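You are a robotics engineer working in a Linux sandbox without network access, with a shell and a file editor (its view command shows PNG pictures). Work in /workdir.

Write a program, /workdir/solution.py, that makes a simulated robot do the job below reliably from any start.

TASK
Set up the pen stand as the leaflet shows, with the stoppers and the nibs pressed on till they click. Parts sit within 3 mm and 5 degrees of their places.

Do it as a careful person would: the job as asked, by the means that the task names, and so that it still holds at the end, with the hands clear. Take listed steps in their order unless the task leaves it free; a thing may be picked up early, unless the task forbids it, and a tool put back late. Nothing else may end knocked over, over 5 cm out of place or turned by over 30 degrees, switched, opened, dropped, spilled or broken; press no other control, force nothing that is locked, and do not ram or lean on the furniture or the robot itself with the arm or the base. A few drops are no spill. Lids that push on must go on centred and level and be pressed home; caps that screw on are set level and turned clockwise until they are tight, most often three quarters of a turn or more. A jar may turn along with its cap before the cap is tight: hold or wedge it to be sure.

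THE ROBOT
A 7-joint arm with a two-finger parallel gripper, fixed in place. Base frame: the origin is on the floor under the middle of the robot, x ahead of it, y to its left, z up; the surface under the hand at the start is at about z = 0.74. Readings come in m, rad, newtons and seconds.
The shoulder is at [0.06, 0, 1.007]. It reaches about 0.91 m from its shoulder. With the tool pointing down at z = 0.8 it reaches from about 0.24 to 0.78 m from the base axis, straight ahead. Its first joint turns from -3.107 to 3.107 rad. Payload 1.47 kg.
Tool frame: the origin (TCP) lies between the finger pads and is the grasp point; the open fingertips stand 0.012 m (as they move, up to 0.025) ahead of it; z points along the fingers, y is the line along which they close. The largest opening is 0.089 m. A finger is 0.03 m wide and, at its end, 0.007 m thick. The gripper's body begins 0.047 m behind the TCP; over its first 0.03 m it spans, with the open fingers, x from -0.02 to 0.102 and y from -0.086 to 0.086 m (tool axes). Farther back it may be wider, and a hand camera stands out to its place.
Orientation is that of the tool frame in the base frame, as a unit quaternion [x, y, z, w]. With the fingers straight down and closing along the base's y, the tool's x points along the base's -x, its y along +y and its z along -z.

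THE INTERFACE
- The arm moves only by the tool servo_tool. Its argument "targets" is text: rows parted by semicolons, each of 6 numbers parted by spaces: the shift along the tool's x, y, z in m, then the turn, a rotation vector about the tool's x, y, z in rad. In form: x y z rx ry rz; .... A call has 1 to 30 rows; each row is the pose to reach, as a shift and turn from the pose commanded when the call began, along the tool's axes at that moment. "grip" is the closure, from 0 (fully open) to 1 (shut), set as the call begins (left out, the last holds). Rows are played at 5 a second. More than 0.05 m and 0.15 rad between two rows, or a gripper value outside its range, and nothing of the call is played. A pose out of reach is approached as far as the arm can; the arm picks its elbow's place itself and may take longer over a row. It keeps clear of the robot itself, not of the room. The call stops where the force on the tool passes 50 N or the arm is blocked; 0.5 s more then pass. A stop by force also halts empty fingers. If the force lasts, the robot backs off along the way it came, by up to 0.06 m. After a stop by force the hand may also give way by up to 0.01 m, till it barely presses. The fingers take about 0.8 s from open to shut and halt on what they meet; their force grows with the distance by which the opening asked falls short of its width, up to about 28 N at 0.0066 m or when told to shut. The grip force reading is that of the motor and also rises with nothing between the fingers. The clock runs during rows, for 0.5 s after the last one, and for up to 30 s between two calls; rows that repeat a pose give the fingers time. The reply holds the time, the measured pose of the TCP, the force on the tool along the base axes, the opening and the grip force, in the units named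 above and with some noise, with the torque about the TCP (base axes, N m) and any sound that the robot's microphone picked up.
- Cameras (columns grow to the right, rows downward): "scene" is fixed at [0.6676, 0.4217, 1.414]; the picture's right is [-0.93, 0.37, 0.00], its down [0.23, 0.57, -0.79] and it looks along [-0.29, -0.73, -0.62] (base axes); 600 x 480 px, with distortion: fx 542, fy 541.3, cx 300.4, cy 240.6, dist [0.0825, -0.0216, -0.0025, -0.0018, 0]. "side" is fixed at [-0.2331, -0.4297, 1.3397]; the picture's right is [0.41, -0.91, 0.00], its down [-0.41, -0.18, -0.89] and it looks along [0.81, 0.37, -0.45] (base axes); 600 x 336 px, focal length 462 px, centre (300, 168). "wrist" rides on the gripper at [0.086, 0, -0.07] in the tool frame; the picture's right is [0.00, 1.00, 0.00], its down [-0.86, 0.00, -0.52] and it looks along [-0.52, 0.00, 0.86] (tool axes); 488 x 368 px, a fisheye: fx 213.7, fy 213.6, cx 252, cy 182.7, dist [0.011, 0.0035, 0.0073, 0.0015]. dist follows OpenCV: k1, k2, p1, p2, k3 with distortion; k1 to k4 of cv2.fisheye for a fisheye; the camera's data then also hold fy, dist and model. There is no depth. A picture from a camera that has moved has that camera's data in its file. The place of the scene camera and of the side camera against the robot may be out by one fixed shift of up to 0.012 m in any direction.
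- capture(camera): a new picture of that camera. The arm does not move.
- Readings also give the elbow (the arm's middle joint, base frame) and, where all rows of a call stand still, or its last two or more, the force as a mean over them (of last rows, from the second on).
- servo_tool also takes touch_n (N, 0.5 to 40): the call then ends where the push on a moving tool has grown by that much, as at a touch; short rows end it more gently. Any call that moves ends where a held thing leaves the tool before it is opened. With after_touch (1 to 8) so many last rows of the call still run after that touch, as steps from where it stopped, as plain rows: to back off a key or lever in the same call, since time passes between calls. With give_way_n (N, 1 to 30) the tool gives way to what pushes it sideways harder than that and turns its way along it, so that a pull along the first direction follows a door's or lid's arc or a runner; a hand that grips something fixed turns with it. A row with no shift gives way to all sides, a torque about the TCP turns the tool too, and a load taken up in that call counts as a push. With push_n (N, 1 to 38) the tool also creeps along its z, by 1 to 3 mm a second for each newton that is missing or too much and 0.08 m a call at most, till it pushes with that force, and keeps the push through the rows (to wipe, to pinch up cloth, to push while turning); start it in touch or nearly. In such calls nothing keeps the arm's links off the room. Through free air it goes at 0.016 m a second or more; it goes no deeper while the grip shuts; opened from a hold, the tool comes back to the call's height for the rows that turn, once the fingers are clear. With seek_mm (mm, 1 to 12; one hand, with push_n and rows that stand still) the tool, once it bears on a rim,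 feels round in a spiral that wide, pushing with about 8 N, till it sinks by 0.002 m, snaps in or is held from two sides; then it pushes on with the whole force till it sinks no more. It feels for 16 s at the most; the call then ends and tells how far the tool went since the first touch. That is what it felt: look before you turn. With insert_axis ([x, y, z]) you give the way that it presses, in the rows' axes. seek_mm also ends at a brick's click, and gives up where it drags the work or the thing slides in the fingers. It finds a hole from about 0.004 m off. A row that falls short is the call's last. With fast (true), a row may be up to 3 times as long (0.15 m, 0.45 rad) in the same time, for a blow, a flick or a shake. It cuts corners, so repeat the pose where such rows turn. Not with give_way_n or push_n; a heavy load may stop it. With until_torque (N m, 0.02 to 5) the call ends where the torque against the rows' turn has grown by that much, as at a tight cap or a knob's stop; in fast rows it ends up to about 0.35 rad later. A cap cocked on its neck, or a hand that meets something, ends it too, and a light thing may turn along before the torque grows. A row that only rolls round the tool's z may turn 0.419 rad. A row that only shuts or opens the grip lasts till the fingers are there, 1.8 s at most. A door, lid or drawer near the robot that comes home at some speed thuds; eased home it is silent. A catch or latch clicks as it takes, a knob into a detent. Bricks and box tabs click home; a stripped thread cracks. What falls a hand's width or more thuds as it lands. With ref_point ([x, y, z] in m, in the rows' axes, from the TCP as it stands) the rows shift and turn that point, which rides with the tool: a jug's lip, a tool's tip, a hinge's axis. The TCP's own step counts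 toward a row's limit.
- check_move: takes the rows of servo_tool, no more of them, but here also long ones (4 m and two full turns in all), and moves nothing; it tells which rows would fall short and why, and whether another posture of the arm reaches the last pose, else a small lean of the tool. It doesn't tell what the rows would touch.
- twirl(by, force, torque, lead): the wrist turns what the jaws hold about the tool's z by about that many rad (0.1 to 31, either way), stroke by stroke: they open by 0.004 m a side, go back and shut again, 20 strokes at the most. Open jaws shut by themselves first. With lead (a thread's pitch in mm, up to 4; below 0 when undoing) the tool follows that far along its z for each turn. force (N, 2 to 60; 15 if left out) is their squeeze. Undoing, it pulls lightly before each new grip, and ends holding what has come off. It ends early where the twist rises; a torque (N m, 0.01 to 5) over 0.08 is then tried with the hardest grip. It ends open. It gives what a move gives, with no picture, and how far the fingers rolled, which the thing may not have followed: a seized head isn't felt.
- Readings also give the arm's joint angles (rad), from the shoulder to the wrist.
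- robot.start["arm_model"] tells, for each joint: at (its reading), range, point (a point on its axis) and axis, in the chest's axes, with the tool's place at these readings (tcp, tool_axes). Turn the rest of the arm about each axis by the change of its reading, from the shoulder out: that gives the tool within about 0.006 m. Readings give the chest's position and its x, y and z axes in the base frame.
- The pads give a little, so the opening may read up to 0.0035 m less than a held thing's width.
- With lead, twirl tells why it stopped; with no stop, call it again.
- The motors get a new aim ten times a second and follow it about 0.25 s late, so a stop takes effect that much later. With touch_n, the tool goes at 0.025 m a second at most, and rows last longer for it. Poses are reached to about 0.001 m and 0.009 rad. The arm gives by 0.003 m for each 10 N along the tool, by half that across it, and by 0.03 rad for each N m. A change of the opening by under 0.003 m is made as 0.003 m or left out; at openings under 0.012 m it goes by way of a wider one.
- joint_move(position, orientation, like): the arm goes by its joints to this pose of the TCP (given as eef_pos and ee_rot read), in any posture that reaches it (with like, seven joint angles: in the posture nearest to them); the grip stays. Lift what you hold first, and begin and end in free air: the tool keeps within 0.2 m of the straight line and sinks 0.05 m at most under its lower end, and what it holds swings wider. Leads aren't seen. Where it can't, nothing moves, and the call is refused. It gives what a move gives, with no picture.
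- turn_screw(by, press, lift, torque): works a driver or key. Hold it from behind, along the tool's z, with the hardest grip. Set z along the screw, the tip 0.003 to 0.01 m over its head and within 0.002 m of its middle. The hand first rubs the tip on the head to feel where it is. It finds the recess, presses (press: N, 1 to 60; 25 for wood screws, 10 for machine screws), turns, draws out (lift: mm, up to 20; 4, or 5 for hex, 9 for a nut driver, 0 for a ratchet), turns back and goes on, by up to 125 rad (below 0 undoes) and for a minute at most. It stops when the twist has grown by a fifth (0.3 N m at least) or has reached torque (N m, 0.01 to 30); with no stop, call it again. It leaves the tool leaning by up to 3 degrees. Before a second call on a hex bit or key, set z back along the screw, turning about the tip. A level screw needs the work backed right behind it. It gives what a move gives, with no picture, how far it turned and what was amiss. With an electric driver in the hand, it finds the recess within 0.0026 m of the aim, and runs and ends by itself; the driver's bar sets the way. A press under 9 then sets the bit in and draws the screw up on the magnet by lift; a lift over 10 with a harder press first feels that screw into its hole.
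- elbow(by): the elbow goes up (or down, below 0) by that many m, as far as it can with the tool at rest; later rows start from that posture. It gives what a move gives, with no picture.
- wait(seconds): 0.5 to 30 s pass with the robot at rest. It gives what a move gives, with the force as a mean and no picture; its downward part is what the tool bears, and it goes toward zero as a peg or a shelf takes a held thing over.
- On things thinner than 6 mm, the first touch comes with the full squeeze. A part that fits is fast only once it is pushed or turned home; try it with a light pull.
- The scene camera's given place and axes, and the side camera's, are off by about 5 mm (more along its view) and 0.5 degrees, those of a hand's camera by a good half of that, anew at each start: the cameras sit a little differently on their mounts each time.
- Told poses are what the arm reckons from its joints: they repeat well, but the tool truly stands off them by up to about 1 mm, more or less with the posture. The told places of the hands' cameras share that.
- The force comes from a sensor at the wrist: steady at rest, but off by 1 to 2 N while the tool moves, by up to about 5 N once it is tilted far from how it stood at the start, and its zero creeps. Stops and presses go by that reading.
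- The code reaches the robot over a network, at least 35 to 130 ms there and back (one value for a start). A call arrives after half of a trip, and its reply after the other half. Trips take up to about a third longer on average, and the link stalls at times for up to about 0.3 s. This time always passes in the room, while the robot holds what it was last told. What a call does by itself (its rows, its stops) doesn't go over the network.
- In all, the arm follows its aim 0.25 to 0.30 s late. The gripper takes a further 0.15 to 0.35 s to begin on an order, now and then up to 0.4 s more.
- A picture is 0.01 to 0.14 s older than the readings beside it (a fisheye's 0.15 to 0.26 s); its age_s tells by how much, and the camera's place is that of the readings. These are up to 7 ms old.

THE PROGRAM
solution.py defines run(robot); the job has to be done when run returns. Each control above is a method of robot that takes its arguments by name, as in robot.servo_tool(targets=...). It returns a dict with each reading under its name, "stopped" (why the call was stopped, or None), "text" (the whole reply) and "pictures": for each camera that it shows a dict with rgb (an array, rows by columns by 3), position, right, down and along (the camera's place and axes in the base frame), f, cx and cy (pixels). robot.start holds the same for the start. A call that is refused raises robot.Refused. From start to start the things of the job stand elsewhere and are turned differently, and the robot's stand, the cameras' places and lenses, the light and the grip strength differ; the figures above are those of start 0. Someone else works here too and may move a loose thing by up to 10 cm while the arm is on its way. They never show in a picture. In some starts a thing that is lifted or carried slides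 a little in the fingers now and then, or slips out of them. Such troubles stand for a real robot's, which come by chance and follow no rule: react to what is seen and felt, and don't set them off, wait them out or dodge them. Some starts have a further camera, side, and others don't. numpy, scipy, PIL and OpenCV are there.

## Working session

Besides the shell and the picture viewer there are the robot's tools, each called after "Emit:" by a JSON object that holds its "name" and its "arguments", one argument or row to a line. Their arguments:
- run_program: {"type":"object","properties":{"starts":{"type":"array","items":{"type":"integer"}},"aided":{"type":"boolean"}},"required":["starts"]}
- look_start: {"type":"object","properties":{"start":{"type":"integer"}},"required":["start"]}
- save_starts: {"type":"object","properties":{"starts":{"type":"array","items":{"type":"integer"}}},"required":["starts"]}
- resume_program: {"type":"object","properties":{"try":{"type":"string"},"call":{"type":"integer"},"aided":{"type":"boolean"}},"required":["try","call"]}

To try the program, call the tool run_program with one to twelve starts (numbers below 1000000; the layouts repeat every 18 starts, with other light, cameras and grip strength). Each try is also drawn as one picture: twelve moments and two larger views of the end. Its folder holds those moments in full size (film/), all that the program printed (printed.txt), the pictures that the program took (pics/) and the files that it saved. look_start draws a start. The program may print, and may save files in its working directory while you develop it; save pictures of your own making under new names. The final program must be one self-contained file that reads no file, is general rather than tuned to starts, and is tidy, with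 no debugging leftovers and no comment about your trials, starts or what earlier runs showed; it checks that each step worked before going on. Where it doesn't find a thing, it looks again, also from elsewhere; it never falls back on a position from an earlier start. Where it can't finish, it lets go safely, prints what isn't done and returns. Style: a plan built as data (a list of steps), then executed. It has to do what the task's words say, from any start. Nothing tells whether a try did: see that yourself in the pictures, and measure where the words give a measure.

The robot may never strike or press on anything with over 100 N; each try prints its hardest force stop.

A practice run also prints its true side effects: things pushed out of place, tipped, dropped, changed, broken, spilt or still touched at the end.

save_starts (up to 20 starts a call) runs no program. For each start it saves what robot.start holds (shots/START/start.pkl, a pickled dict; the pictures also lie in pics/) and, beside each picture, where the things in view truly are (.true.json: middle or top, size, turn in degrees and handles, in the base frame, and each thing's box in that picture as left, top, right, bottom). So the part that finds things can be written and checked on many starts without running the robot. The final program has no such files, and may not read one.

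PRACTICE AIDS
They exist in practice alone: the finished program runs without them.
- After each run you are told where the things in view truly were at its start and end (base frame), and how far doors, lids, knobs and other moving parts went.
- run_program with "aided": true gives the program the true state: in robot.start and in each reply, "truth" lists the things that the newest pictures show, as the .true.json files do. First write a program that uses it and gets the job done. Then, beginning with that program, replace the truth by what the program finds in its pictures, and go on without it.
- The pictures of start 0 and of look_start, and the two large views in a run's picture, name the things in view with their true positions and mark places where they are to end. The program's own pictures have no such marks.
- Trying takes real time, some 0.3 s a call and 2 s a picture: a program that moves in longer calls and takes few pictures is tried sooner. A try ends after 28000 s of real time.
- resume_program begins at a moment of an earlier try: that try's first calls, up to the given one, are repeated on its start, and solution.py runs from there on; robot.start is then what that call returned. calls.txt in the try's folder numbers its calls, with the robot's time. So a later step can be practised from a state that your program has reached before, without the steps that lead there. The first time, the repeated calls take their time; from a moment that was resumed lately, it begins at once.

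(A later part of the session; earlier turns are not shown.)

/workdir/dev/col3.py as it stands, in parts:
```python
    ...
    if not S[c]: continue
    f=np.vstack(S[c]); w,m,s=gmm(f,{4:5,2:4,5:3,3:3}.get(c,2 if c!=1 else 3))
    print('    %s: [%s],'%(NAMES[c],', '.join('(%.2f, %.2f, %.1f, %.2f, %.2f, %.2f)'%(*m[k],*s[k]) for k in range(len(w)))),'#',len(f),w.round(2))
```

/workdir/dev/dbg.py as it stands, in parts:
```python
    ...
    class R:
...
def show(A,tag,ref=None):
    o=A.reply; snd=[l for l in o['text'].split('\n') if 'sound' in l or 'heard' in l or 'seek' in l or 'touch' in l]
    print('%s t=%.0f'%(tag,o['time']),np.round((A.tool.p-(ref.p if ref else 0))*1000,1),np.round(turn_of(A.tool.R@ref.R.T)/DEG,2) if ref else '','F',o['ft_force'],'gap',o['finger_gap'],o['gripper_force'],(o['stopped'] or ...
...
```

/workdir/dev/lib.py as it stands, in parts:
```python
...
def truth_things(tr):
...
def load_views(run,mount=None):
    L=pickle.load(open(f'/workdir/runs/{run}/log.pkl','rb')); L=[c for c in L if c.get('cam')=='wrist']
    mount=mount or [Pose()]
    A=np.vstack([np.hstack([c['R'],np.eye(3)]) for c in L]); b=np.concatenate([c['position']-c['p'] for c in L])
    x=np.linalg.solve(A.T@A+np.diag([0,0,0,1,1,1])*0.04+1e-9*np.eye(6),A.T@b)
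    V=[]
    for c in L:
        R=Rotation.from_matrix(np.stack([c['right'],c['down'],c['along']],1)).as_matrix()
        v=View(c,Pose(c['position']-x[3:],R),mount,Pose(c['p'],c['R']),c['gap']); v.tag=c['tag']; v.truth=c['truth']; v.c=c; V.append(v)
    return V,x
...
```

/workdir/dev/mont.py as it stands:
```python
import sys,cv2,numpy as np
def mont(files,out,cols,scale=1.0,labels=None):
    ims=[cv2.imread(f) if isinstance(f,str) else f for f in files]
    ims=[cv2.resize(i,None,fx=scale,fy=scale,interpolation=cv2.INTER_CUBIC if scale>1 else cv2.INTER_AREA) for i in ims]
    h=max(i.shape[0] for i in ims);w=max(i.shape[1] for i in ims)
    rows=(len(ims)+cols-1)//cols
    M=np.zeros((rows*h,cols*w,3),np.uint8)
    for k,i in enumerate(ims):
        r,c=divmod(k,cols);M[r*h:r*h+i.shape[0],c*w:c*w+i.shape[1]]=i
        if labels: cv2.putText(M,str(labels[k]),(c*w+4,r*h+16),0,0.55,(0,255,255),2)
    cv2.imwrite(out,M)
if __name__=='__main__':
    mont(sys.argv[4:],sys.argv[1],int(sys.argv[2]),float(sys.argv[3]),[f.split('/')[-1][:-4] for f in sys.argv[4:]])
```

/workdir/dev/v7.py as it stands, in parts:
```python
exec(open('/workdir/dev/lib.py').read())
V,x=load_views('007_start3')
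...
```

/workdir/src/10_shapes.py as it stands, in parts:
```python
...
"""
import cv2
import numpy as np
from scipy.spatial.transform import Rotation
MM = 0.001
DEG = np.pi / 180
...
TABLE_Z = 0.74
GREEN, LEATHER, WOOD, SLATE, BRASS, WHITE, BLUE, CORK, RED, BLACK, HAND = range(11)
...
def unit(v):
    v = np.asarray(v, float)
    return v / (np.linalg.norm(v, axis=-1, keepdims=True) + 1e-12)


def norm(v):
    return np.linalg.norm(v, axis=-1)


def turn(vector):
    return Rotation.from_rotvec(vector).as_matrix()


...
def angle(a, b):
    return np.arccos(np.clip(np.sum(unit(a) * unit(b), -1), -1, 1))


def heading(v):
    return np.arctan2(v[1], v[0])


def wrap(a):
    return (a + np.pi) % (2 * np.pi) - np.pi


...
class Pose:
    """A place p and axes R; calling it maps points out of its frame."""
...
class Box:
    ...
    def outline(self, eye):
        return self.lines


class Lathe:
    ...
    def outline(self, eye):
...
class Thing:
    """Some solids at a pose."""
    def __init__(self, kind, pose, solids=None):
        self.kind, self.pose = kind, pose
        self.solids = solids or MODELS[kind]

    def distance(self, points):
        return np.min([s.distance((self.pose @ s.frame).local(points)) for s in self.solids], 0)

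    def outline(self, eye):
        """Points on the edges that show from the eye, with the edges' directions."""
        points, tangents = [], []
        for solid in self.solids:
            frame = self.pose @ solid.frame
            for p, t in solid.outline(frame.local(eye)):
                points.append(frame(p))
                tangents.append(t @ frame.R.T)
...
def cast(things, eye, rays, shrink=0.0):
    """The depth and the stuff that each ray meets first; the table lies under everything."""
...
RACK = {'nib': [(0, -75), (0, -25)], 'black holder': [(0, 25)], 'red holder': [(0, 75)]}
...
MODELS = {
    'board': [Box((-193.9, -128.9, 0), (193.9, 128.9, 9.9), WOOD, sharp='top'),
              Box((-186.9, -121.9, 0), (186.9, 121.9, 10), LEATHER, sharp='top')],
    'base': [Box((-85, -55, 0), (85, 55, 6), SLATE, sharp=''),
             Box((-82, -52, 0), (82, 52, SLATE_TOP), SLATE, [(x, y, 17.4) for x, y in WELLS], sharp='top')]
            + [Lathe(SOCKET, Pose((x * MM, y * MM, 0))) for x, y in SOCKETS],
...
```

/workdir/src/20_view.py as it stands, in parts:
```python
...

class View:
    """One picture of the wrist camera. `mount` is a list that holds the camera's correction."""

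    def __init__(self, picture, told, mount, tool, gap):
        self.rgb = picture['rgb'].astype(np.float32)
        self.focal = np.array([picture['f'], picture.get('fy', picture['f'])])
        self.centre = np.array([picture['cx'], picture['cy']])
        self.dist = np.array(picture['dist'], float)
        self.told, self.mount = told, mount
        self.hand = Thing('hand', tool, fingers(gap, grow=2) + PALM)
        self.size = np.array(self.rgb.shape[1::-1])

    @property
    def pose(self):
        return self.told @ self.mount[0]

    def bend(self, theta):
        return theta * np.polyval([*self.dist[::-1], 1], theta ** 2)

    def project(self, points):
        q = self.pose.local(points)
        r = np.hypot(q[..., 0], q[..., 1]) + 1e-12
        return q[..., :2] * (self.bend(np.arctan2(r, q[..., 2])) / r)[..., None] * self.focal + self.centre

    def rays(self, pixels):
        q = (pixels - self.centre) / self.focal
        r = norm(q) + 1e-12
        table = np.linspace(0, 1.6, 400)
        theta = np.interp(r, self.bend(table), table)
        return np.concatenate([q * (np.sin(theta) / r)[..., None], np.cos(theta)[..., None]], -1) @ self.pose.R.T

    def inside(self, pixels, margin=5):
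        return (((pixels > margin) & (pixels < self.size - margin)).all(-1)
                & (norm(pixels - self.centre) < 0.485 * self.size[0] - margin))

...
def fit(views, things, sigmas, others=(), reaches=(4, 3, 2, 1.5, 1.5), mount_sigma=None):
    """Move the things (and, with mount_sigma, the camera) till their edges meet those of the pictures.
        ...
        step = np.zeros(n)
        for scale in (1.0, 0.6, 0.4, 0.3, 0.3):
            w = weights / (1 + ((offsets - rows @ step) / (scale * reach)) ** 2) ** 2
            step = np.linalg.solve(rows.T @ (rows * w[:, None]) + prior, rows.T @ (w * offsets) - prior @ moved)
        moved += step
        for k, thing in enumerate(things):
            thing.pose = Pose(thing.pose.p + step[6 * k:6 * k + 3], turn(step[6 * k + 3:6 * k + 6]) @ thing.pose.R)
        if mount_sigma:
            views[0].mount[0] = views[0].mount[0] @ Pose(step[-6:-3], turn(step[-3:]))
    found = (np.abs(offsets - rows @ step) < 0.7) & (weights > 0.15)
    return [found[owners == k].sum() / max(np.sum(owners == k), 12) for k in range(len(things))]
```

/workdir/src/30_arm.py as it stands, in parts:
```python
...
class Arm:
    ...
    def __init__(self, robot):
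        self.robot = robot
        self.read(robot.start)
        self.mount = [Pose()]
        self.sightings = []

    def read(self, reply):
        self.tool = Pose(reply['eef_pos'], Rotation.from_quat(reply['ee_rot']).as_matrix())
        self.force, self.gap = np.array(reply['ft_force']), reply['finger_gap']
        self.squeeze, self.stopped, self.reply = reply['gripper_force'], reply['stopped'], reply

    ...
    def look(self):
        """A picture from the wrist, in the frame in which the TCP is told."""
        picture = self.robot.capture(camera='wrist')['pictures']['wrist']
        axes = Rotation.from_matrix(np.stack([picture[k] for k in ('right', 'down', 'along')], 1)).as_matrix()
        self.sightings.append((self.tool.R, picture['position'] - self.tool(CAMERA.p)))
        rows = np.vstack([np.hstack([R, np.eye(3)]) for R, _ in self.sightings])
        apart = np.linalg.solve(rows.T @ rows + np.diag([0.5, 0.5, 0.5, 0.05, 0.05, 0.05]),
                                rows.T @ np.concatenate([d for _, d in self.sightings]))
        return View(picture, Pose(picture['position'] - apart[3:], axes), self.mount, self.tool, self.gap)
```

View /tmp/a.png

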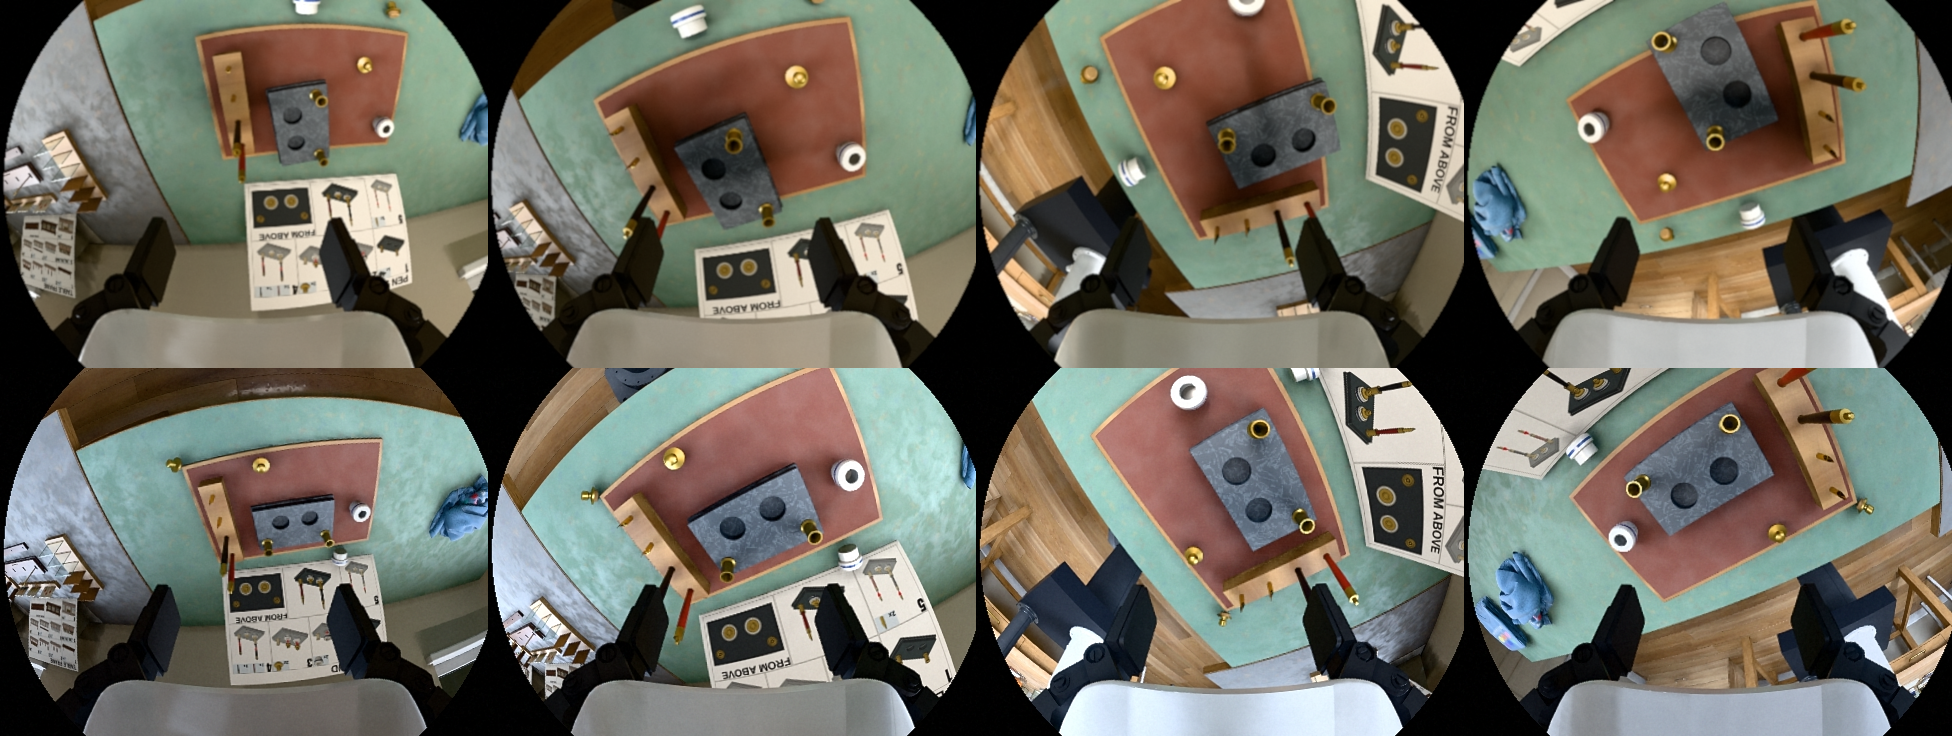

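```bash
cd /workdir; python3 - <<'E'
import re
s=open('src/20_view.py').read()
s=s.replace('''class View:
    """One picture of the wrist camera. `mount` is a list that holds the camera's correction."""

    def __init__(self, picture, told, mount, tool, gap):
        self.rgb = picture['rgb'].astype(np.float32)
''','''# The shades of each stuff: log red/green, log blue/green and log brightness, then their spreads.
SHADES = {
    GREEN: [(-0.26, -0.25, 4.4, 0.10, 0.08, 0.35), (-0.16, -0.16, 5.0, 0.05, 0.05, 0.22)],
    LEATHER: [(0.71, -0.57, 3.7, 0.07, 0.16, 0.30), (0.57, -0.31, 4.3, 0.05, 0.06, 0.18), (0.48, -0.21, 4.6, 0.05, 0.05, 0.18)],
    WOOD: [(0.42, -1.12, 3.8, 0.04, 0.20, 0.27), (0.34, -0.69, 4.5, 0.04, 0.10, 0.18), (0.27, -0.40, 4.9, 0.04, 0.08, 0.20)],
    SLATE: [(0.07, -0.11, 3.3, 0.20, 0.17, 0.50), (-0.03, 0.00, 4.6, 0.04, 0.05, 0.28)],
    BRASS: [(0.34, -1.70, 3.6, 0.08, 0.28, 0.33), (0.25, -1.08, 4.3, 0.05, 0.18, 0.27), (0.20, -0.71, 4.8, 0.05, 0.12, 0.26),
            (0.13, -0.40, 5.2, 0.05, 0.12, 0.18)],
    WHITE: [(0.15, -0.18, 4.6, 0.08, 0.10, 0.27), (0.06, -0.10, 5.1, 0.04, 0.05, 0.20), (0.01, -0.03, 5.5, 0.04, 0.05, 0.20)],
    BLUE: [(0.10, 0.50, 3.6, 0.22, 0.20, 0.25), (-0.14, 0.25, 4.4, 0.15, 0.13, 0.35)],
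    CORK: [(0.60, -1.20, 3.4, 0.10, 0.25, 0.35), (0.35, -0.65, 4.5, 0.07, 0.18, 0.35)],
    RED: [(1.30, -1.22, 3.4, 0.12, 0.20, 0.25), (1.05, -0.85, 4.0, 0.14, 0.25, 0.30)],
    BLACK: [(0.45, -0.70, 2.8, 0.18, 0.30, 0.22), (0.15, -0.20, 3.3, 0.15, 0.20, 0.30)],
    HAND: [(0.11, -0.45, 3.1, 0.15, 0.28, 0.53)],
}


def tones(rgb):
    logs = np.log(cv2.GaussianBlur(rgb, (0, 0), 0.7) + 6)
    return np.stack([logs[..., 0] - logs[..., 1], logs[..., 2] - logs[..., 1], logs.mean(-1)], -1)


def likelihoods(tone):
    """The log likelihood of each stuff for each of these tones."""
    return np.stack([np.max([-4.5 * np.log1p((((tone - shade[:3]) / shade[3:]) ** 2).sum(-1) / 6) - np.log(shade[3:]).sum()
                             for shade in np.float32(SHADES[stuff])], 0) for stuff in sorted(SHADES)], -1)


class Camera:
    """What is learnt about the wrist camera: how it sits on its mount, and its colour cast."""

    def __init__(self):
        self.mount, self.tint = Pose(), np.zeros(3, np.float32)

    def balance(self, views):
        """Take the colour cast from the table top and the board's leather."""
        tone = np.vstack([tones(view.rgb)[::5, ::5].reshape(-1, 3) for view in views])
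        for width in (2.5, 2, 1.5):
            offs = [tone - SHADES[stuff][-1][:3] for stuff in (GREEN, LEATHER)]
            offs = [off[norm((off - self.tint) / (0.05, 0.05, 0.3)) < width] for off in offs]
            if min(map(len, offs)) > 50:
                self.tint = np.mean([np.median(off, 0) for off in offs], 0).astype(np.float32)


class View:
    """One picture of the wrist camera."""

    def __init__(self, picture, told, camera, tool, gap):
        self.rgb = picture['rgb'].astype(np.float32)
''')
s=s.replace("self.told, self.mount = told, mount","self.told, self.camera = told, camera").replace("self.told @ self.mount[0]","self.told @ self.camera.mount").replace("views[0].mount[0] = views[0].mount[0] @","views[0].camera.mount = views[0].camera.mount @")
s=s.replace('''    def bend(self, theta):''','''    @cached_property
    def matches(self):
        """How well each pixel suits each stuff, from 0 to 1."""
        logs = likelihoods(tones(self.rgb) - self.camera.tint)
        return np.clip(1 + (logs - np.maximum(logs.max(-1, keepdims=True), 1)) / 6, 0, 1)

    @cached_property
    def clear(self):
        """The pixels that show the room, not the hand or the lens's rim."""
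        pixels = np.stack(np.meshgrid(*(np.arange(1.5, n, 4) for n in self.size)), -1)
        free = cast([self.hand], self.pose.p, self.rays(pixels).reshape(-1, 3))[1].reshape(pixels.shape[:2]) != HAND
        free = cv2.erode((free & self.inside(pixels, 0)).astype(np.uint8), np.ones((3, 3)), borderValue=0)
        return cv2.resize(free, tuple(self.size), interpolation=cv2.INTER_NEAREST) > 0

    def cells(self, points):
        """The rows and columns at which the points show."""
        q = np.clip(self.project(points) + 0.5, 0, self.size - 1).astype(int)
        return q[..., 1], q[..., 0]

    def bend(self, theta):''')
open('src/20_view.py','w').write(s)
s=open('src/30_arm.py').read()
s=s.replace("self.mount = [Pose()]","self.camera = Camera()").replace("self.mount, self.tool, self.gap","self.camera, self.tool, self.gap")
open('src/30_arm.py','w').write(s)
s=open('src/10_shapes.py').read()
s=s.replace("import cv2\n","from functools import cached_property\n\nimport cv2\n")
s=s.replace('''        self.solids = solids or MODELS[kind]

''','''        self.solids = solids or MODELS[kind]

    @property
    def middle(self):
        return self.pose(self.solids[0].frame((self.solids[0].low + self.solids[0].high) / 2))

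    @property
    def radius(self):
        """That of a ball about the middle which holds the thing."""
        return norm(self.solids[0].high - self.solids[0].low) / 2 + 0.02 * (len(self.solids) > 1)

''')
open('src/10_shapes.py','w').write(s)
s=open('dev/lib.py').read()
s=s.replace("mount=mount or [Pose()]","cam=Camera(); cam.mount=mount[0] if mount else Pose()").replace("R),mount,Pose","R),cam,Pose").replace("0.0965","0.0925")
open('dev/lib.py','w').write(s)
E
cat > src/25_find.py <<'E'


# -------------------------------------------------------------- finding things

STOCK = {'inkwell': 2, 'stopper': 2, 'black holder': 1, 'red holder': 1, 'nib': 2}
REST_TILTS = {'inkwell': (0, 75, 90, 180), 'stopper': (0, 55, 113, 180), 'black holder': (89,), 'red holder': (89,),
              'nib': (0, 90)}
TELLTALE = {'inkwell': WHITE, 'stopper': BRASS, 'black holder': BLACK, 'red holder': RED, 'nib': BRASS}
WORKSPACE = np.array([(0.22, -0.42), (1.0, 0.66)])
FLAT = ([0.01, 0.01, 1e-5, 1e-4, 1e-4, 0.1], np.eye(3))
NEARLY_FLAT = ([0.01, 0.01, 3e-4, 2e-3, 2e-3, 0.1], np.eye(3))


def grid(*axes):
    return np.stack(np.meshgrid(*axes, indexing='ij'), -1).reshape(-1, len(axes))


def floor_at(points, things):
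    """The height of the flat top under each point."""
    height = np.full(points.shape[:-1], TABLE_Z)
    for thing in things:
        if thing.kind in ('board', 'base', 'block'):
            box, local = thing.solids[thing.kind == 'base'], thing.pose.local(points)
            over = (np.abs(local[..., :2]) < box.high[:2]).all(-1)
            height = np.where(over, np.maximum(height, thing.pose.p[2] + box.high[2]), height)
    return height


def resting(kind, middle, tilt, bearing, things):
    """A part at rest with its middle over a point, its top leaning by tilt towards the bearing."""
    part = Thing(kind, Pose(R=turn(bearing * Z) @ turn(tilt * Y)))
    radii, heights = part.solids[0].rz.T
    lowest = np.min(heights * np.cos(tilt) - radii * abs(np.sin(tilt)))
    place = np.array([*(middle[:2] - part.middle[:2]), floor_at(np.array([*middle[:2], TABLE_Z]), things) - lowest])
    part.pose = Pose(place, part.pose.R)
    return part


def leeway(part, shift=3 * MM):
    """How far a part at rest may be from where it is thought to be, as fit() takes it."""
    if part.pose.tilt < 10 * DEG or part.pose.tilt > 170 * DEG:
        return [shift, shift, 2e-4, 2e-3, 2e-3, 0.05 if part.kind == 'nib' else 1e-4], np.eye(3)
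    across = unit(np.cross(Z, part.pose.axis))
    return [shift, shift, 1 * MM, 1e-3, 0.03, 0.1], np.stack([np.cross(across, Z), across, Z], 1)


def search_face(views, kind, places, height):
    """The best of the places (x, y, yaw) for a thing that shows a large face of one stuff."""
    box = MODELS[kind][kind in ('board', 'base')]
    span = box.high - box.low
    shares = grid(np.linspace(0, 1, 6), np.linspace(0, 1, 6))
    rim = shares[(np.abs(shares - 0.5) == 0.5).any(1)]
    across = [0, 2] if kind == 'leaflet' else [0, 1]
    probes = np.tile(box.high, (len(shares) + len(rim), 1))
    probes[:, across] = box.low[across] + np.vstack([8 * MM + shares * (span[across] - 16 * MM),
                                                     -10 * MM + rim * (span[across] + 20 * MM)])
    probes = box.frame(probes) + height * Z
    weights = np.r_[np.full(len(shares), 1 / len(shares)), np.full(len(rim), -1 / len(rim))]
    maps = [(view.matches[..., box.stuff] - 0.4) * view.clear for view in views]

    def merit(places):
        c, s = np.cos(places[:, 2:]), np.sin(places[:, 2:])
        points = np.stack([places[:, :1] + c * probes[:, 0] - s * probes[:, 1],
                           places[:, 1:2] + s * probes[:, 0] + c * probes[:, 1], 0 * c + probes[:, 2]], -1)
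        return sum(image[view.cells(points)] for view, image in zip(views, maps)) @ weights / len(views)

    for step, keep in ((10 * MM, 12), (5 * MM, 4), (2.5 * MM, 2), (1.2 * MM, 1)):
        best = places[np.argsort(-merit(places))[:keep]]
        places = (best[:, None] + grid(*[np.arange(-2, 3)] * 3) * (step, step, 6 * step)).reshape(-1, 3)
    merits = merit(places)
    x, y, yaw = places[merits.argmax()]
    return Thing(kind, Pose((x, y, height), turn(yaw * Z))) if merits.max() > 0.2 else None


class Patch:
    """The pixels round a ball in one view, with how much better each stuff suits them than what lies behind."""

    def __init__(self, view, middle, radius, others, across=36):
        self.view, self.eye = view, view.pose.p
        reach = view.focal[0] * 1.15 * radius / max(norm(middle - self.eye), 1.5 * radius)
        self.step = max(1, int(2 * reach / across))
        offsets = np.arange(-int(reach / self.step) - 1, int(reach / self.step) + 2) * self.step
        self.width = len(offsets)
        pixels = np.round(view.project(middle)).astype(int) + grid(offsets, offsets)
        self.corner, self.rays = pixels[0], view.rays(pixels)
        self.depth, behind = cast([*others, view.hand], self.eye, self.rays)
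        columns, rows = np.clip(pixels, 0, view.size - 1).T
        self.open = view.inside(pixels, 2)
        self.matches = view.matches[rows, columns]
        self.gains = (self.matches - self.matches[np.arange(len(pixels)), behind][:, None]) * self.open[:, None]

    def cover(self, thing):
        """The pixels that the thing would fill, and with what."""
        depth, stuff = cast([thing], self.eye, self.rays)
        k = np.flatnonzero((stuff != GREEN) & (depth < self.depth + 1 * MM) & self.open)
        return k, stuff[k]

    def slid(self, thing, shifts):
        """The gain in pixels for the thing moved by each of the shifts."""
        k, stuff = self.cover(thing)
        moves = np.round((self.view.project(thing.middle + shifts) - self.view.project(thing.middle)) / self.step).astype(int)
        i, j = (np.clip(a + b[:, None], 0, self.width - 1) for a, b in zip(np.divmod(k, self.width), moves.T))
        return self.gains[i * self.width + j, stuff].sum(1) * self.step ** 2


def colour_check(thing, views, others):
    """How well the thing's colours suit the pictures, how much better than its absence would, and its pixel count."""
    total = np.zeros(3)
    for view in views:
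        if view.inside(view.project(thing.middle), -20):
            patch = Patch(view, thing.middle, thing.radius, [t for t in others if t is not thing], 60)
            k, stuff = patch.cover(thing)
            total += np.array([patch.matches[k, stuff].sum(), patch.gains[k, stuff].sum(), len(k)]) * patch.step ** 2
    return total[0] / max(total[2], 1), total[1] / max(total[2], 1), total[2]


def table_top(views):
    """The outline of the table's top, as far as it shows."""
    points = grid(*(np.arange(a - 0.1, b + 0.1, 0.01) for a, b in WORKSPACE.T), [TABLE_Z])
    votes = np.array([(view.matches[..., GREEN][view.cells(points)] > 0.9, view.clear[view.cells(points)]) for view in views])
    green = (votes[:, 0] & votes[:, 1]).sum(0) > 0.6 * votes[:, 1].sum(0)
    green = cv2.morphologyEx(green.reshape(len(np.unique(points[:, 0])), -1).astype(np.uint8), cv2.MORPH_OPEN, np.ones((3, 3)))
    return cv2.convexHull(points[green.ravel() > 0, :2].astype(np.float32))


def within(outline, points):
    """How far the points lie inside an outline."""
    return np.array([cv2.pointPolygonTest(outline, (float(x), float(y)), True) for x, y in points[:, :2]])


def spots(views, kind, things, table, count):
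    """Places where the pictures show a part's colour and the known things don't account for it."""
    radius = MODELS[kind][0].high[0]
    cell = min(radius / 2, 4 * MM)
    board = next(t for t in things if t.kind == 'board')
    axes = [np.arange(max(a, c - 0.36), min(b, c + 0.36), cell) for (a, b), c in zip(WORKSPACE.T, board.pose.p)]
    points = grid(*axes, [TABLE_Z])
    points[:, 2] = floor_at(points, things) + 0.85 * radius
    gain, seen = np.zeros(len(points)), np.zeros(len(points))
    for view in views:
        cells = view.cells(points)
        matches, clear = view.matches[cells], view.clear[cells]
        k = np.flatnonzero(clear & (matches[:, TELLTALE[kind]] > 0.5))
        depth, behind = cast(things, view.pose.p, unit(points[k] - view.pose.p))
        gain[k] += (matches[k, TELLTALE[kind]] - matches[k, behind]) * (depth > norm(points[k] - view.pose.p))
        seen += clear
    level = cv2.GaussianBlur((gain / (seen + 0.5)).reshape(len(axes[0]), -1), (0, 0), max(radius / 2, 4 * MM) / cell).ravel()
    found = []
    for _ in range(60):
        best = points[level.argmax()]
        if level.max() < 0.05 or len(found) == count:
            break
        level[norm(points[:, :2] - best[:2]) < 25 * MM] = 0
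        if within(table, best[None])[0] > 0:
            found.append(best)
    return found


def make_out(kind, spot, views, others):
    """The part at a spot in the pose that suits the pictures best, and how sure that is."""
    sample = Thing(kind, Pose())
    views = sorted((view for view in views if view.clear[view.cells(spot)]), key=lambda view: norm(view.pose.p - spot))[:4]
    play = max(10 * MM, 0.7 * sample.radius * ('holder' in kind))
    patches = [Patch(view, spot, sample.radius + play, others, 110 if 'holder' in kind else 48) for view in views]
    steps = np.linspace(-play, play, 31 if 'holder' in kind else 11)
    shifts, guesses = grid(steps, steps, [0]), []
    for tilt in REST_TILTS[kind]:
        for bearing in np.arange(0, 360, 360 if tilt % 180 == 0 else 5 if 'holder' in kind else 15):
            gains = sum((patch.slid(resting(kind, spot, tilt * DEG, bearing * DEG, others), shifts) for patch in patches),
                        np.zeros(len(shifts)))
            guesses.append((gains.max(), resting(kind, spot + shifts[gains.argmax()], tilt * DEG, bearing * DEG, others)))
    guesses.sort(key=lambda guess: -guess[0])
    rivals = []
    for gain, part in guesses:
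        if len(rivals) < 5 and gain > 0.6 * guesses[0][0] and all(angle(part.pose.axis, r.pose.axis) > 0.5 for r in rivals):
            rivals.append(part)
    results = []
    for part in rivals:
        edges = fit(views, [part], [leeway(part)], others, reaches=(3, 2, 1.5, 1.5))[0]
        suits, contrast, pixels = colour_check(part, views, others)
        results.append((contrast * pixels * (0.5 + edges), contrast * edges, part))
    _, sureness, part = max(results, key=lambda result: result[0], default=(0, 0, None))
    return part, sureness
E
cat > dev/f1.py <<'E'
from lib import *
import time
def big(V):
    V[0].camera.balance(V)
    xs,ys=(np.arange(a,b,0.025) for a,b in WORKSPACE.T)
    P=grid(xs,ys,np.arange(0,180,15)*DEG)
    board=search_face(V,'board',P,TABLE_Z)
    near=P[norm(P[:,:2]-board.pose.p[:2])<0.3]
    base=search_face(V,'base',near,0.75); block=search_face(V,'block',near,0.75)
    g=grid(np.arange(0,360,10)*DEG,np.arange(0.16,0.45,0.03),np.arange(-.18,.19,.04))
    c,s=np.cos(g[:,0]),np.sin(g[:,0]); L=np.stack([board.pose.p[0]-s*g[:,1]+c*g[:,2],board.pose.p[1]+c*g[:,1]+s*g[:,2],g[:,0]],1)
    leaf=search_face(V,'leaflet',L,TABLE_Z)
    b2=Thing('base',base.pose@Pose(R=turn(np.pi*Z))); base=max((base,b2),key=lambda b:colour_check(b,V,[board,block])[0])
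    q=fit(V,[board,base,block],[FLAT]*3,reaches=(8,5,3,2),mount_sigma=[.004]*3+[.008]*3)
    q=fit(V,[board,base,block],[FLAT,NEARLY_FLAT,FLAT],reaches=(2,1.5,1.5),mount_sigma=[.002]*3+[.004]*3)
    q+=fit(V,[leaf],[FLAT],[board,base,block],reaches=(6,4,2))
    return [board,base,block,leaf],q
if __name__=='__main__':
  for run in sys.argv[1:]:
    V,x=load_views(run); V=[v for v in V if v.tag in('first','cal')]; t0=time.time()
    T,q=big(V); t1=time.time(); tr={}
    for v in V:
        for t in truth_things(v.truth): tr[t.kind,tuple(np.round(np.array(t.truth['centre'])/0.012))]=t
    tr=list(tr.values()); out=''
    for t,e in zip(T,q):
        u=[u for u in tr if u.kind==t.kind][0]; a=wrap(heading(t.pose.R[:,0])-heading(u.pose.R[:,0])); a=wrap(2*a)/2 if t.kind in('board','block') else a
        out+=' %s %.1f/%.1f e%.2f'%(t.kind[:3],norm((t.pose.p-u.pose.p)[:2])*1000,a/DEG,e)
    table=table_top(V); out+='\n    '
    T+=[Thing(u.kind,u.pose) for u in tr if u.kind in RACK]
    for kind in('inkwell','stopper'):
        for sp in spots(V,kind,T,table,4):
            p,s=make_out(kind,sp,V,T)
            if p is None: continue
            u=min([u for u in tr if u.kind==kind],key=lambda u:norm(u.truth['centre']-p.middle)); d=norm(u.truth['centre']-p.middle)*1000
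            out+=' %s %.2f'%(kind[0],s)+(' d%.1f t%d/%d;'%(d,p.pose.tilt/DEG,u.truth['tilt']) if d<15 else ' FALSE;')
            if s>0.3: T.append(p)
    print(run[-7:],'%.0f+%.0fs'%(t1-t0,time.time()-t1),out,flush=True)
    pickle.dump((V[0].camera.mount.p,V[0].camera.mount.R,[(t.kind,t.pose.p,t.pose.R) for t in T]),open('/tmp/fit_%s.pkl'%run,'wb'))
E
export OMP_NUM_THREADS=1; (python3 dev/f1.py 014_start{27,28,29,30,31,32,33,34} > /tmp/o1 2>&1 &) ; python3 dev/f1.py 006_start{0,1,2,4,6,7,8} > /tmp/o2 2>&1; sleep 15; cat /tmp/o1 /tmp/o2
```

```text
start27 2+5s  boa 1.5/-0.2 e0.90 bas 1.2/-0.3 e0.84 blo 1.2/-0.1 e0.86 lea 2.4/0.4 e0.56
     i 0.55 d1.0 t0/0; i 0.58 d0.9 t77/78; s 0.84 d0.9 t0/0; s 0.73 d1.0 t0/0;
start28 2+5s  boa 1.8/-0.2 e0.93 bas 1.6/-0.3 e0.90 blo 1.0/-0.3 e0.89 lea 1.7/-0.1 e0.64
     i 0.74 d2.3 t0/0; i 0.41 d2.8 t75/77; s 0.44 d7.6 t54/0; s 0.83 d1.7 t0/0; s 0.10 FALSE;
start29 2+5s  boa 1.5/-0.8 e0.92 bas 1.4/0.3 e0.77 blo 2.1/-0.8 e0.90 lea 2.0/0.4 e0.78
     i 0.63 d0.5 t0/0; i 0.61 d1.9 t75/75; s 0.79 d1.1 t0/0; s 0.31 d7.5 t54/113; s 0.09 FALSE; s 0.16 FALSE;
start30 2+4s  boa 1.6/-0.5 e0.93 bas 1.6/-0.5 e0.90 blo 1.0/-0.6 e0.91 lea 3.0/-0.3 e0.74
     i 0.61 d2.8 t0/0; i 0.57 d3.2 t0/0; s 0.82 d0.3 t0/0; s 0.60 d2.3 t114/113;
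start31 2+6s  boa 0.4/0.4 e0.90 bas 0.6/0.3 e0.82 blo 0.7/0.4 e0.83 lea 1.4/1.0 e0.64
     i 0.55 d0.6 t0/0; i 0.58 d0.9 t0/0; s 0.77 d0.9 t0/0; s 0.47 d1.3 t115/113; s 0.17 FALSE; s 0.16 FALSE;
start32 2+6s  boa 0.8/-0.7 e0.97 bas 0.2/-0.8 e0.82 blo 0.7/-0.6 e0.89 lea 0.5/0.4 e0.61
     i 0.59 d1.2 t75/77; i 0.63 d1.7 t76/78; i 0.16 FALSE; i 0.17 FALSE; s 0.79 d0.5 t0/0; s 0.69 d1.2 t0/0; s 0.20 FALSE; s 0.16 FALSE;
start33 2+5s  boa 0.3/-0.4 e0.91 bas 0.4/-0.5 e0.67 blo 1.0/-0.4 e0.85 lea 1.6/0.2 e0.72
     i 0.49 d0.9 t0/0; i 0.52 d1.7 t87/90; s 0.65 d0.2 t0/0; s 0.65 d0.7 t0/0; s 0.20 FALSE;
start34 2+6s  boa 0.9/-0.6 e0.96 bas 0.2/-0.6 e0.87 blo 1.4/-0.6 e0.91 lea 0.7/-0.1 e0.61
     i 0.70 d1.7 t0/0; i 0.00 d11.0 t179/0; i 0.33 d2.1 t74/77; s 0.79 d1.1 t0/0; s 0.49 d1.8 t53/51; s 0.15 FALSE;
_start0 2+6s  boa 0.8/-0.1 e0.81 bas 0.5/0.3 e0.77 blo 17.1/-3.4 e0.31 lea 1.7/-0.2 e0.51
     i 0.50 d1.3 t0/0; i 0.61 d0.8 t0/0; s 0.45 d7.7 t54/0; s 0.74 d0.5 t0/0; s 0.16 FALSE;
_start1 2+5s  boa 0.4/0.1 e0.95 bas 0.1/0.2 e0.90 blo 0.4/0.1 e0.94 lea 1.7/0.5 e0.60
     i 0.69 d0.5 t0/0; i 0.64 d1.1 t0/0; s 0.81 d0.4 t0/0; s 0.33 d4.7 t55/114;
_start2 2+6s  boa 2.5/-0.1 e0.90 bas 1.6/-0.1 e0.77 blo 2.3/-0.0 e0.81 lea 1.7/-0.1 e0.65
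     i 0.62 d1.8 t0/0; i 0.41 d2.1 t89/90; s 0.80 d1.1 t0/0; s 0.64 d1.2 t0/0; s 0.10 FALSE; s 0.08 FALSE;
_start4 2+7s  boa 65.9/-89.7 e0.49 bas 0.7/-0.2 e0.84 blo 0.2/0.3 e0.92 lea 2.2/-0.1 e0.58
     i 0.40 d11.2 t0/0; i 0.51 d0.8 t75/77; i 0.11 FALSE; i 0.02 d12.6 t89/0; s 0.79 d0.8 t0/0; s 0.43 d7.5 t54/0; s 0.13 FALSE; s 0.07 FALSE;
_start6 2+5s  boa 1.1/0.2 e0.94 bas 0.8/0.2 e0.83 blo 0.9/0.2 e0.88 lea 1.5/0.3 e0.56
     i 0.76 d0.9 t0/0; i 0.56 d0.9 t78/82; i 0.12 FALSE; i 0.13 FALSE; s 0.80 d0.6 t0/0; s 0.57 d0.4 t58/59; s 0.13 FALSE;
_start7 2+5s  boa 0.8/-0.1 e0.95 bas 1.2/-0.1 e0.83 blo 1.3/0.0 e0.87 lea 3.3/0.3 e0.55
     i 0.52 d1.1 t87/90; i 0.38 d1.0 t88/90; i 0.33 FALSE; s 0.78 d1.0 t0/0; s 0.70 d1.2 t0/0; s 0.12 FALSE;
_start8 2+6s  boa 0.7/0.2 e0.94 bas 1.1/0.2 e0.84 blo 0.9/0.2 e0.90 lea 34.3/10.2 e0.23
     i 0.75 d1.1 t0/0; i 0.15 d7.3 t179/0; s 0.75 d0.8 t0/0; s 0.40 d7.0 t55/113;
```

```bash
cd /workdir; cat > dev/col4.py <<'E'
from lib import *
import lib
data=[]
for run in sys.argv[1:]:
    mp,mR,TT=pickle.load(open('/tmp/fit_%s.pkl'%run,'rb'))
    V,x=load_views(run,[Pose(mp,mR)]); V=[v for v in V if v.tag in('first','cal')]; V[0].camera.balance(V)
    T=[Thing(k,Pose(p,R)) for k,p,R in TT if k in('board','base','block','leaflet')]
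    tr={}
    for v in V:
        for t in truth_things(v.truth): tr[t.kind,tuple(np.round(np.array(t.truth['centre'])/0.012))]=t
    for u in tr.values():
        if u.kind in('inkwell','stopper'):
            lib.REST_TILTS[u.kind]=(u.truth['tilt'],); p,s=make_out(u.kind,np.array(u.truth['centre']),V,T)
            T.append(p)
        elif u.kind in RACK:
            p=Thing(u.kind,Pose([*u.pose.p[:2],.78 if u.kind=='nib' else .756],u.pose.R)); fit(V,[p],[leeway(p)],T); T.append(p)
    board=T[0]
    for v in V:
        px=np.stack(np.meshgrid(np.arange(488.),np.arange(368.)),-1).reshape(-1,2); D=v.rays(px)
        d,s=cast(T+[v.hand],v.pose.p,D); P=board.pose.local(v.pose.p+D*d[:,None]); dl,sl=cast([T[3]],v.pose.p,D)
        s[(s==GREEN)&~((abs(P[:,0])<.25)&(abs(P[:,1])<.16))]=99; s[~v.inside(px)]=99; s[(sl==WHITE)&(dl==d)]=98
        s=s.reshape(368,488).astype(np.uint8); k=np.ones((3,3),np.uint8); thin=(s==BLUE)|(s==CORK)&(cv2.erode((s==CORK).astype(np.uint8),np.ones((2,2)))>0); s[(cv2.erode(s,k)!=cv2.dilate(s,k))&~thin]=99; s[s==98]=99
        data.append((run,cv2.GaussianBlur(v.rgb,(0,0),0.7).astype(np.float16),s))
pickle.dump(data+pickle.load(open('dev/col.pkl','rb'))[:7],open('dev/colB.pkl','wb'))
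E
python3 dev/col4.py 014_start{27,28,29,30,31,32,33,34} 006_start{1,2,6,7} && sed -i 's/{4:5,2:4,5:3,3:3}/{4:5,2:3,5:3,3:3,7:3,6:3}/' dev/col3.py && python3 dev/col3.py dev/colB.pkl | tail -11 | cut -c1-260
python3 - <<'E'
import sys; sys.path.insert(0,'dev')
from lib import *
ims=[]
for r,c in (('014_start29',(.346,.373,.752)),('014_start28',(.642,.252,.764)),('006_start8',None),('006_start4',(.775,.048,.76))):
    mp,mR,TT=pickle.load(open('/tmp/fit_%s.pkl'%r,'rb')); V,x=load_views(r,[Pose(mp,mR)]); V=[v for v in V if v.tag in('first','cal')]; V[0].camera.balance(V)
    if c is None: c=max([t.truth['centre'] for v in V for t in truth_things(v.truth) if t.kind=='inkwell'])
    pal=np.array([(0,160,0),(60,60,150),(120,180,220),(128,128,128),(0,220,255),(255,255,255),(255,0,0),(0,110,255),(0,0,255),(0,0,0),(60,0,60)],np.uint8)
    for v in V:
        q=v.project(np.array(c)).astype(int)+30; a=cv2.copyMakeBorder(v.rgb[...,::-1].astype(np.uint8),30,30,30,30,0); b=cv2.copyMakeBorder(pal[v.matches[...,:10].argmax(-1)],30,30,30,30,0)
        q=np.clip(q,24,(520,400)); ims.append(np.hstack([cv2.resize(i[q[1]-24:q[1]+24,q[0]-24:q[0]+24],(168,168),interpolation=m) for i,m in((a,cv2.INTER_CUBIC),(b,0))]))
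mont(ims,'/tmp/a.png',5)
E
```

```text
    GREEN: [(-0.20, -0.21, 4.7, 0.06, 0.04, 0.15), (-0.16, -0.17, 5.0, 0.04, 0.04, 0.16)], # 19500 [0.17 0.83]
    LEATHER: [(0.71, -0.58, 3.7, 0.06, 0.15, 0.26), (0.58, -0.32, 4.3, 0.04, 0.05, 0.15), (0.48, -0.21, 4.6, 0.04, 0.04, 0.15)], # 19500 [0.13 0.19 0.67]
    WOOD: [(0.42, -1.08, 3.9, 0.04, 0.22, 0.28), (0.33, -0.60, 4.6, 0.04, 0.11, 0.15), (0.27, -0.39, 4.9, 0.04, 0.06, 0.15)], # 19500 [0.18 0.31 0.51]
    SLATE: [(-0.06, 0.01, 3.5, 0.15, 0.10, 0.48), (-0.03, 0.00, 4.4, 0.04, 0.04, 0.27), (-0.02, 0.00, 4.7, 0.04, 0.04, 0.16)], # 19500 [0.11 0.42 0.48]
    BRASS: [(0.41, -1.68, 3.5, 0.06, 0.32, 0.35), (0.29, -1.58, 3.7, 0.04, 0.24, 0.30), (0.26, -1.04, 4.3, 0.04, 0.16, 0.27), (0.21, -0.70, 4.8, 0.04, 0.11, 0.25), (0.15, -0.42, 5.2, 0.04, 0.10, 0.15)], # 19500 [0.21 0.21 0.23 0.2  0.15]
    WHITE: [(0.19, -0.27, 4.3, 0.14, 0.11, 0.25), (0.05, -0.09, 5.3, 0.04, 0.04, 0.21), (0.02, -0.03, 5.6, 0.04, 0.04, 0.15)], # 19500 [0.08 0.39 0.54]
    BLUE: [(0.22, -0.10, 4.6, 0.06, 0.04, 0.25), (0.08, -0.01, 4.8, 0.08, 0.07, 0.23), (-0.02, 0.08, 5.2, 0.04, 0.06, 0.16)], # 5035 [0.23 0.28 0.49]
    CORK: [(0.29, -0.74, 4.5, 0.04, 0.16, 0.22), (0.25, -0.49, 4.9, 0.04, 0.04, 0.15), (0.20, -0.41, 5.1, 0.04, 0.04, 0.15)], # 1538 [0.15 0.54 0.31]
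    RED: [(1.29, -1.24, 3.5, 0.12, 0.18, 0.15), (0.99, -1.02, 3.8, 0.14, 0.31, 0.16)], # 10455 [0.8 0.2]
    BLACK: [(0.56, -0.71, 2.8, 0.14, 0.23, 0.16), (0.52, -1.17, 3.2, 0.05, 0.20, 0.24)], # 10891 [0.57 0.43]
    HAND: [(0.11, -0.41, 3.1, 0.14, 0.27, 0.51), (0.05, -0.11, 5.0, 0.04, 0.06, 0.29)], # 19500 [0.39 0.61]
```

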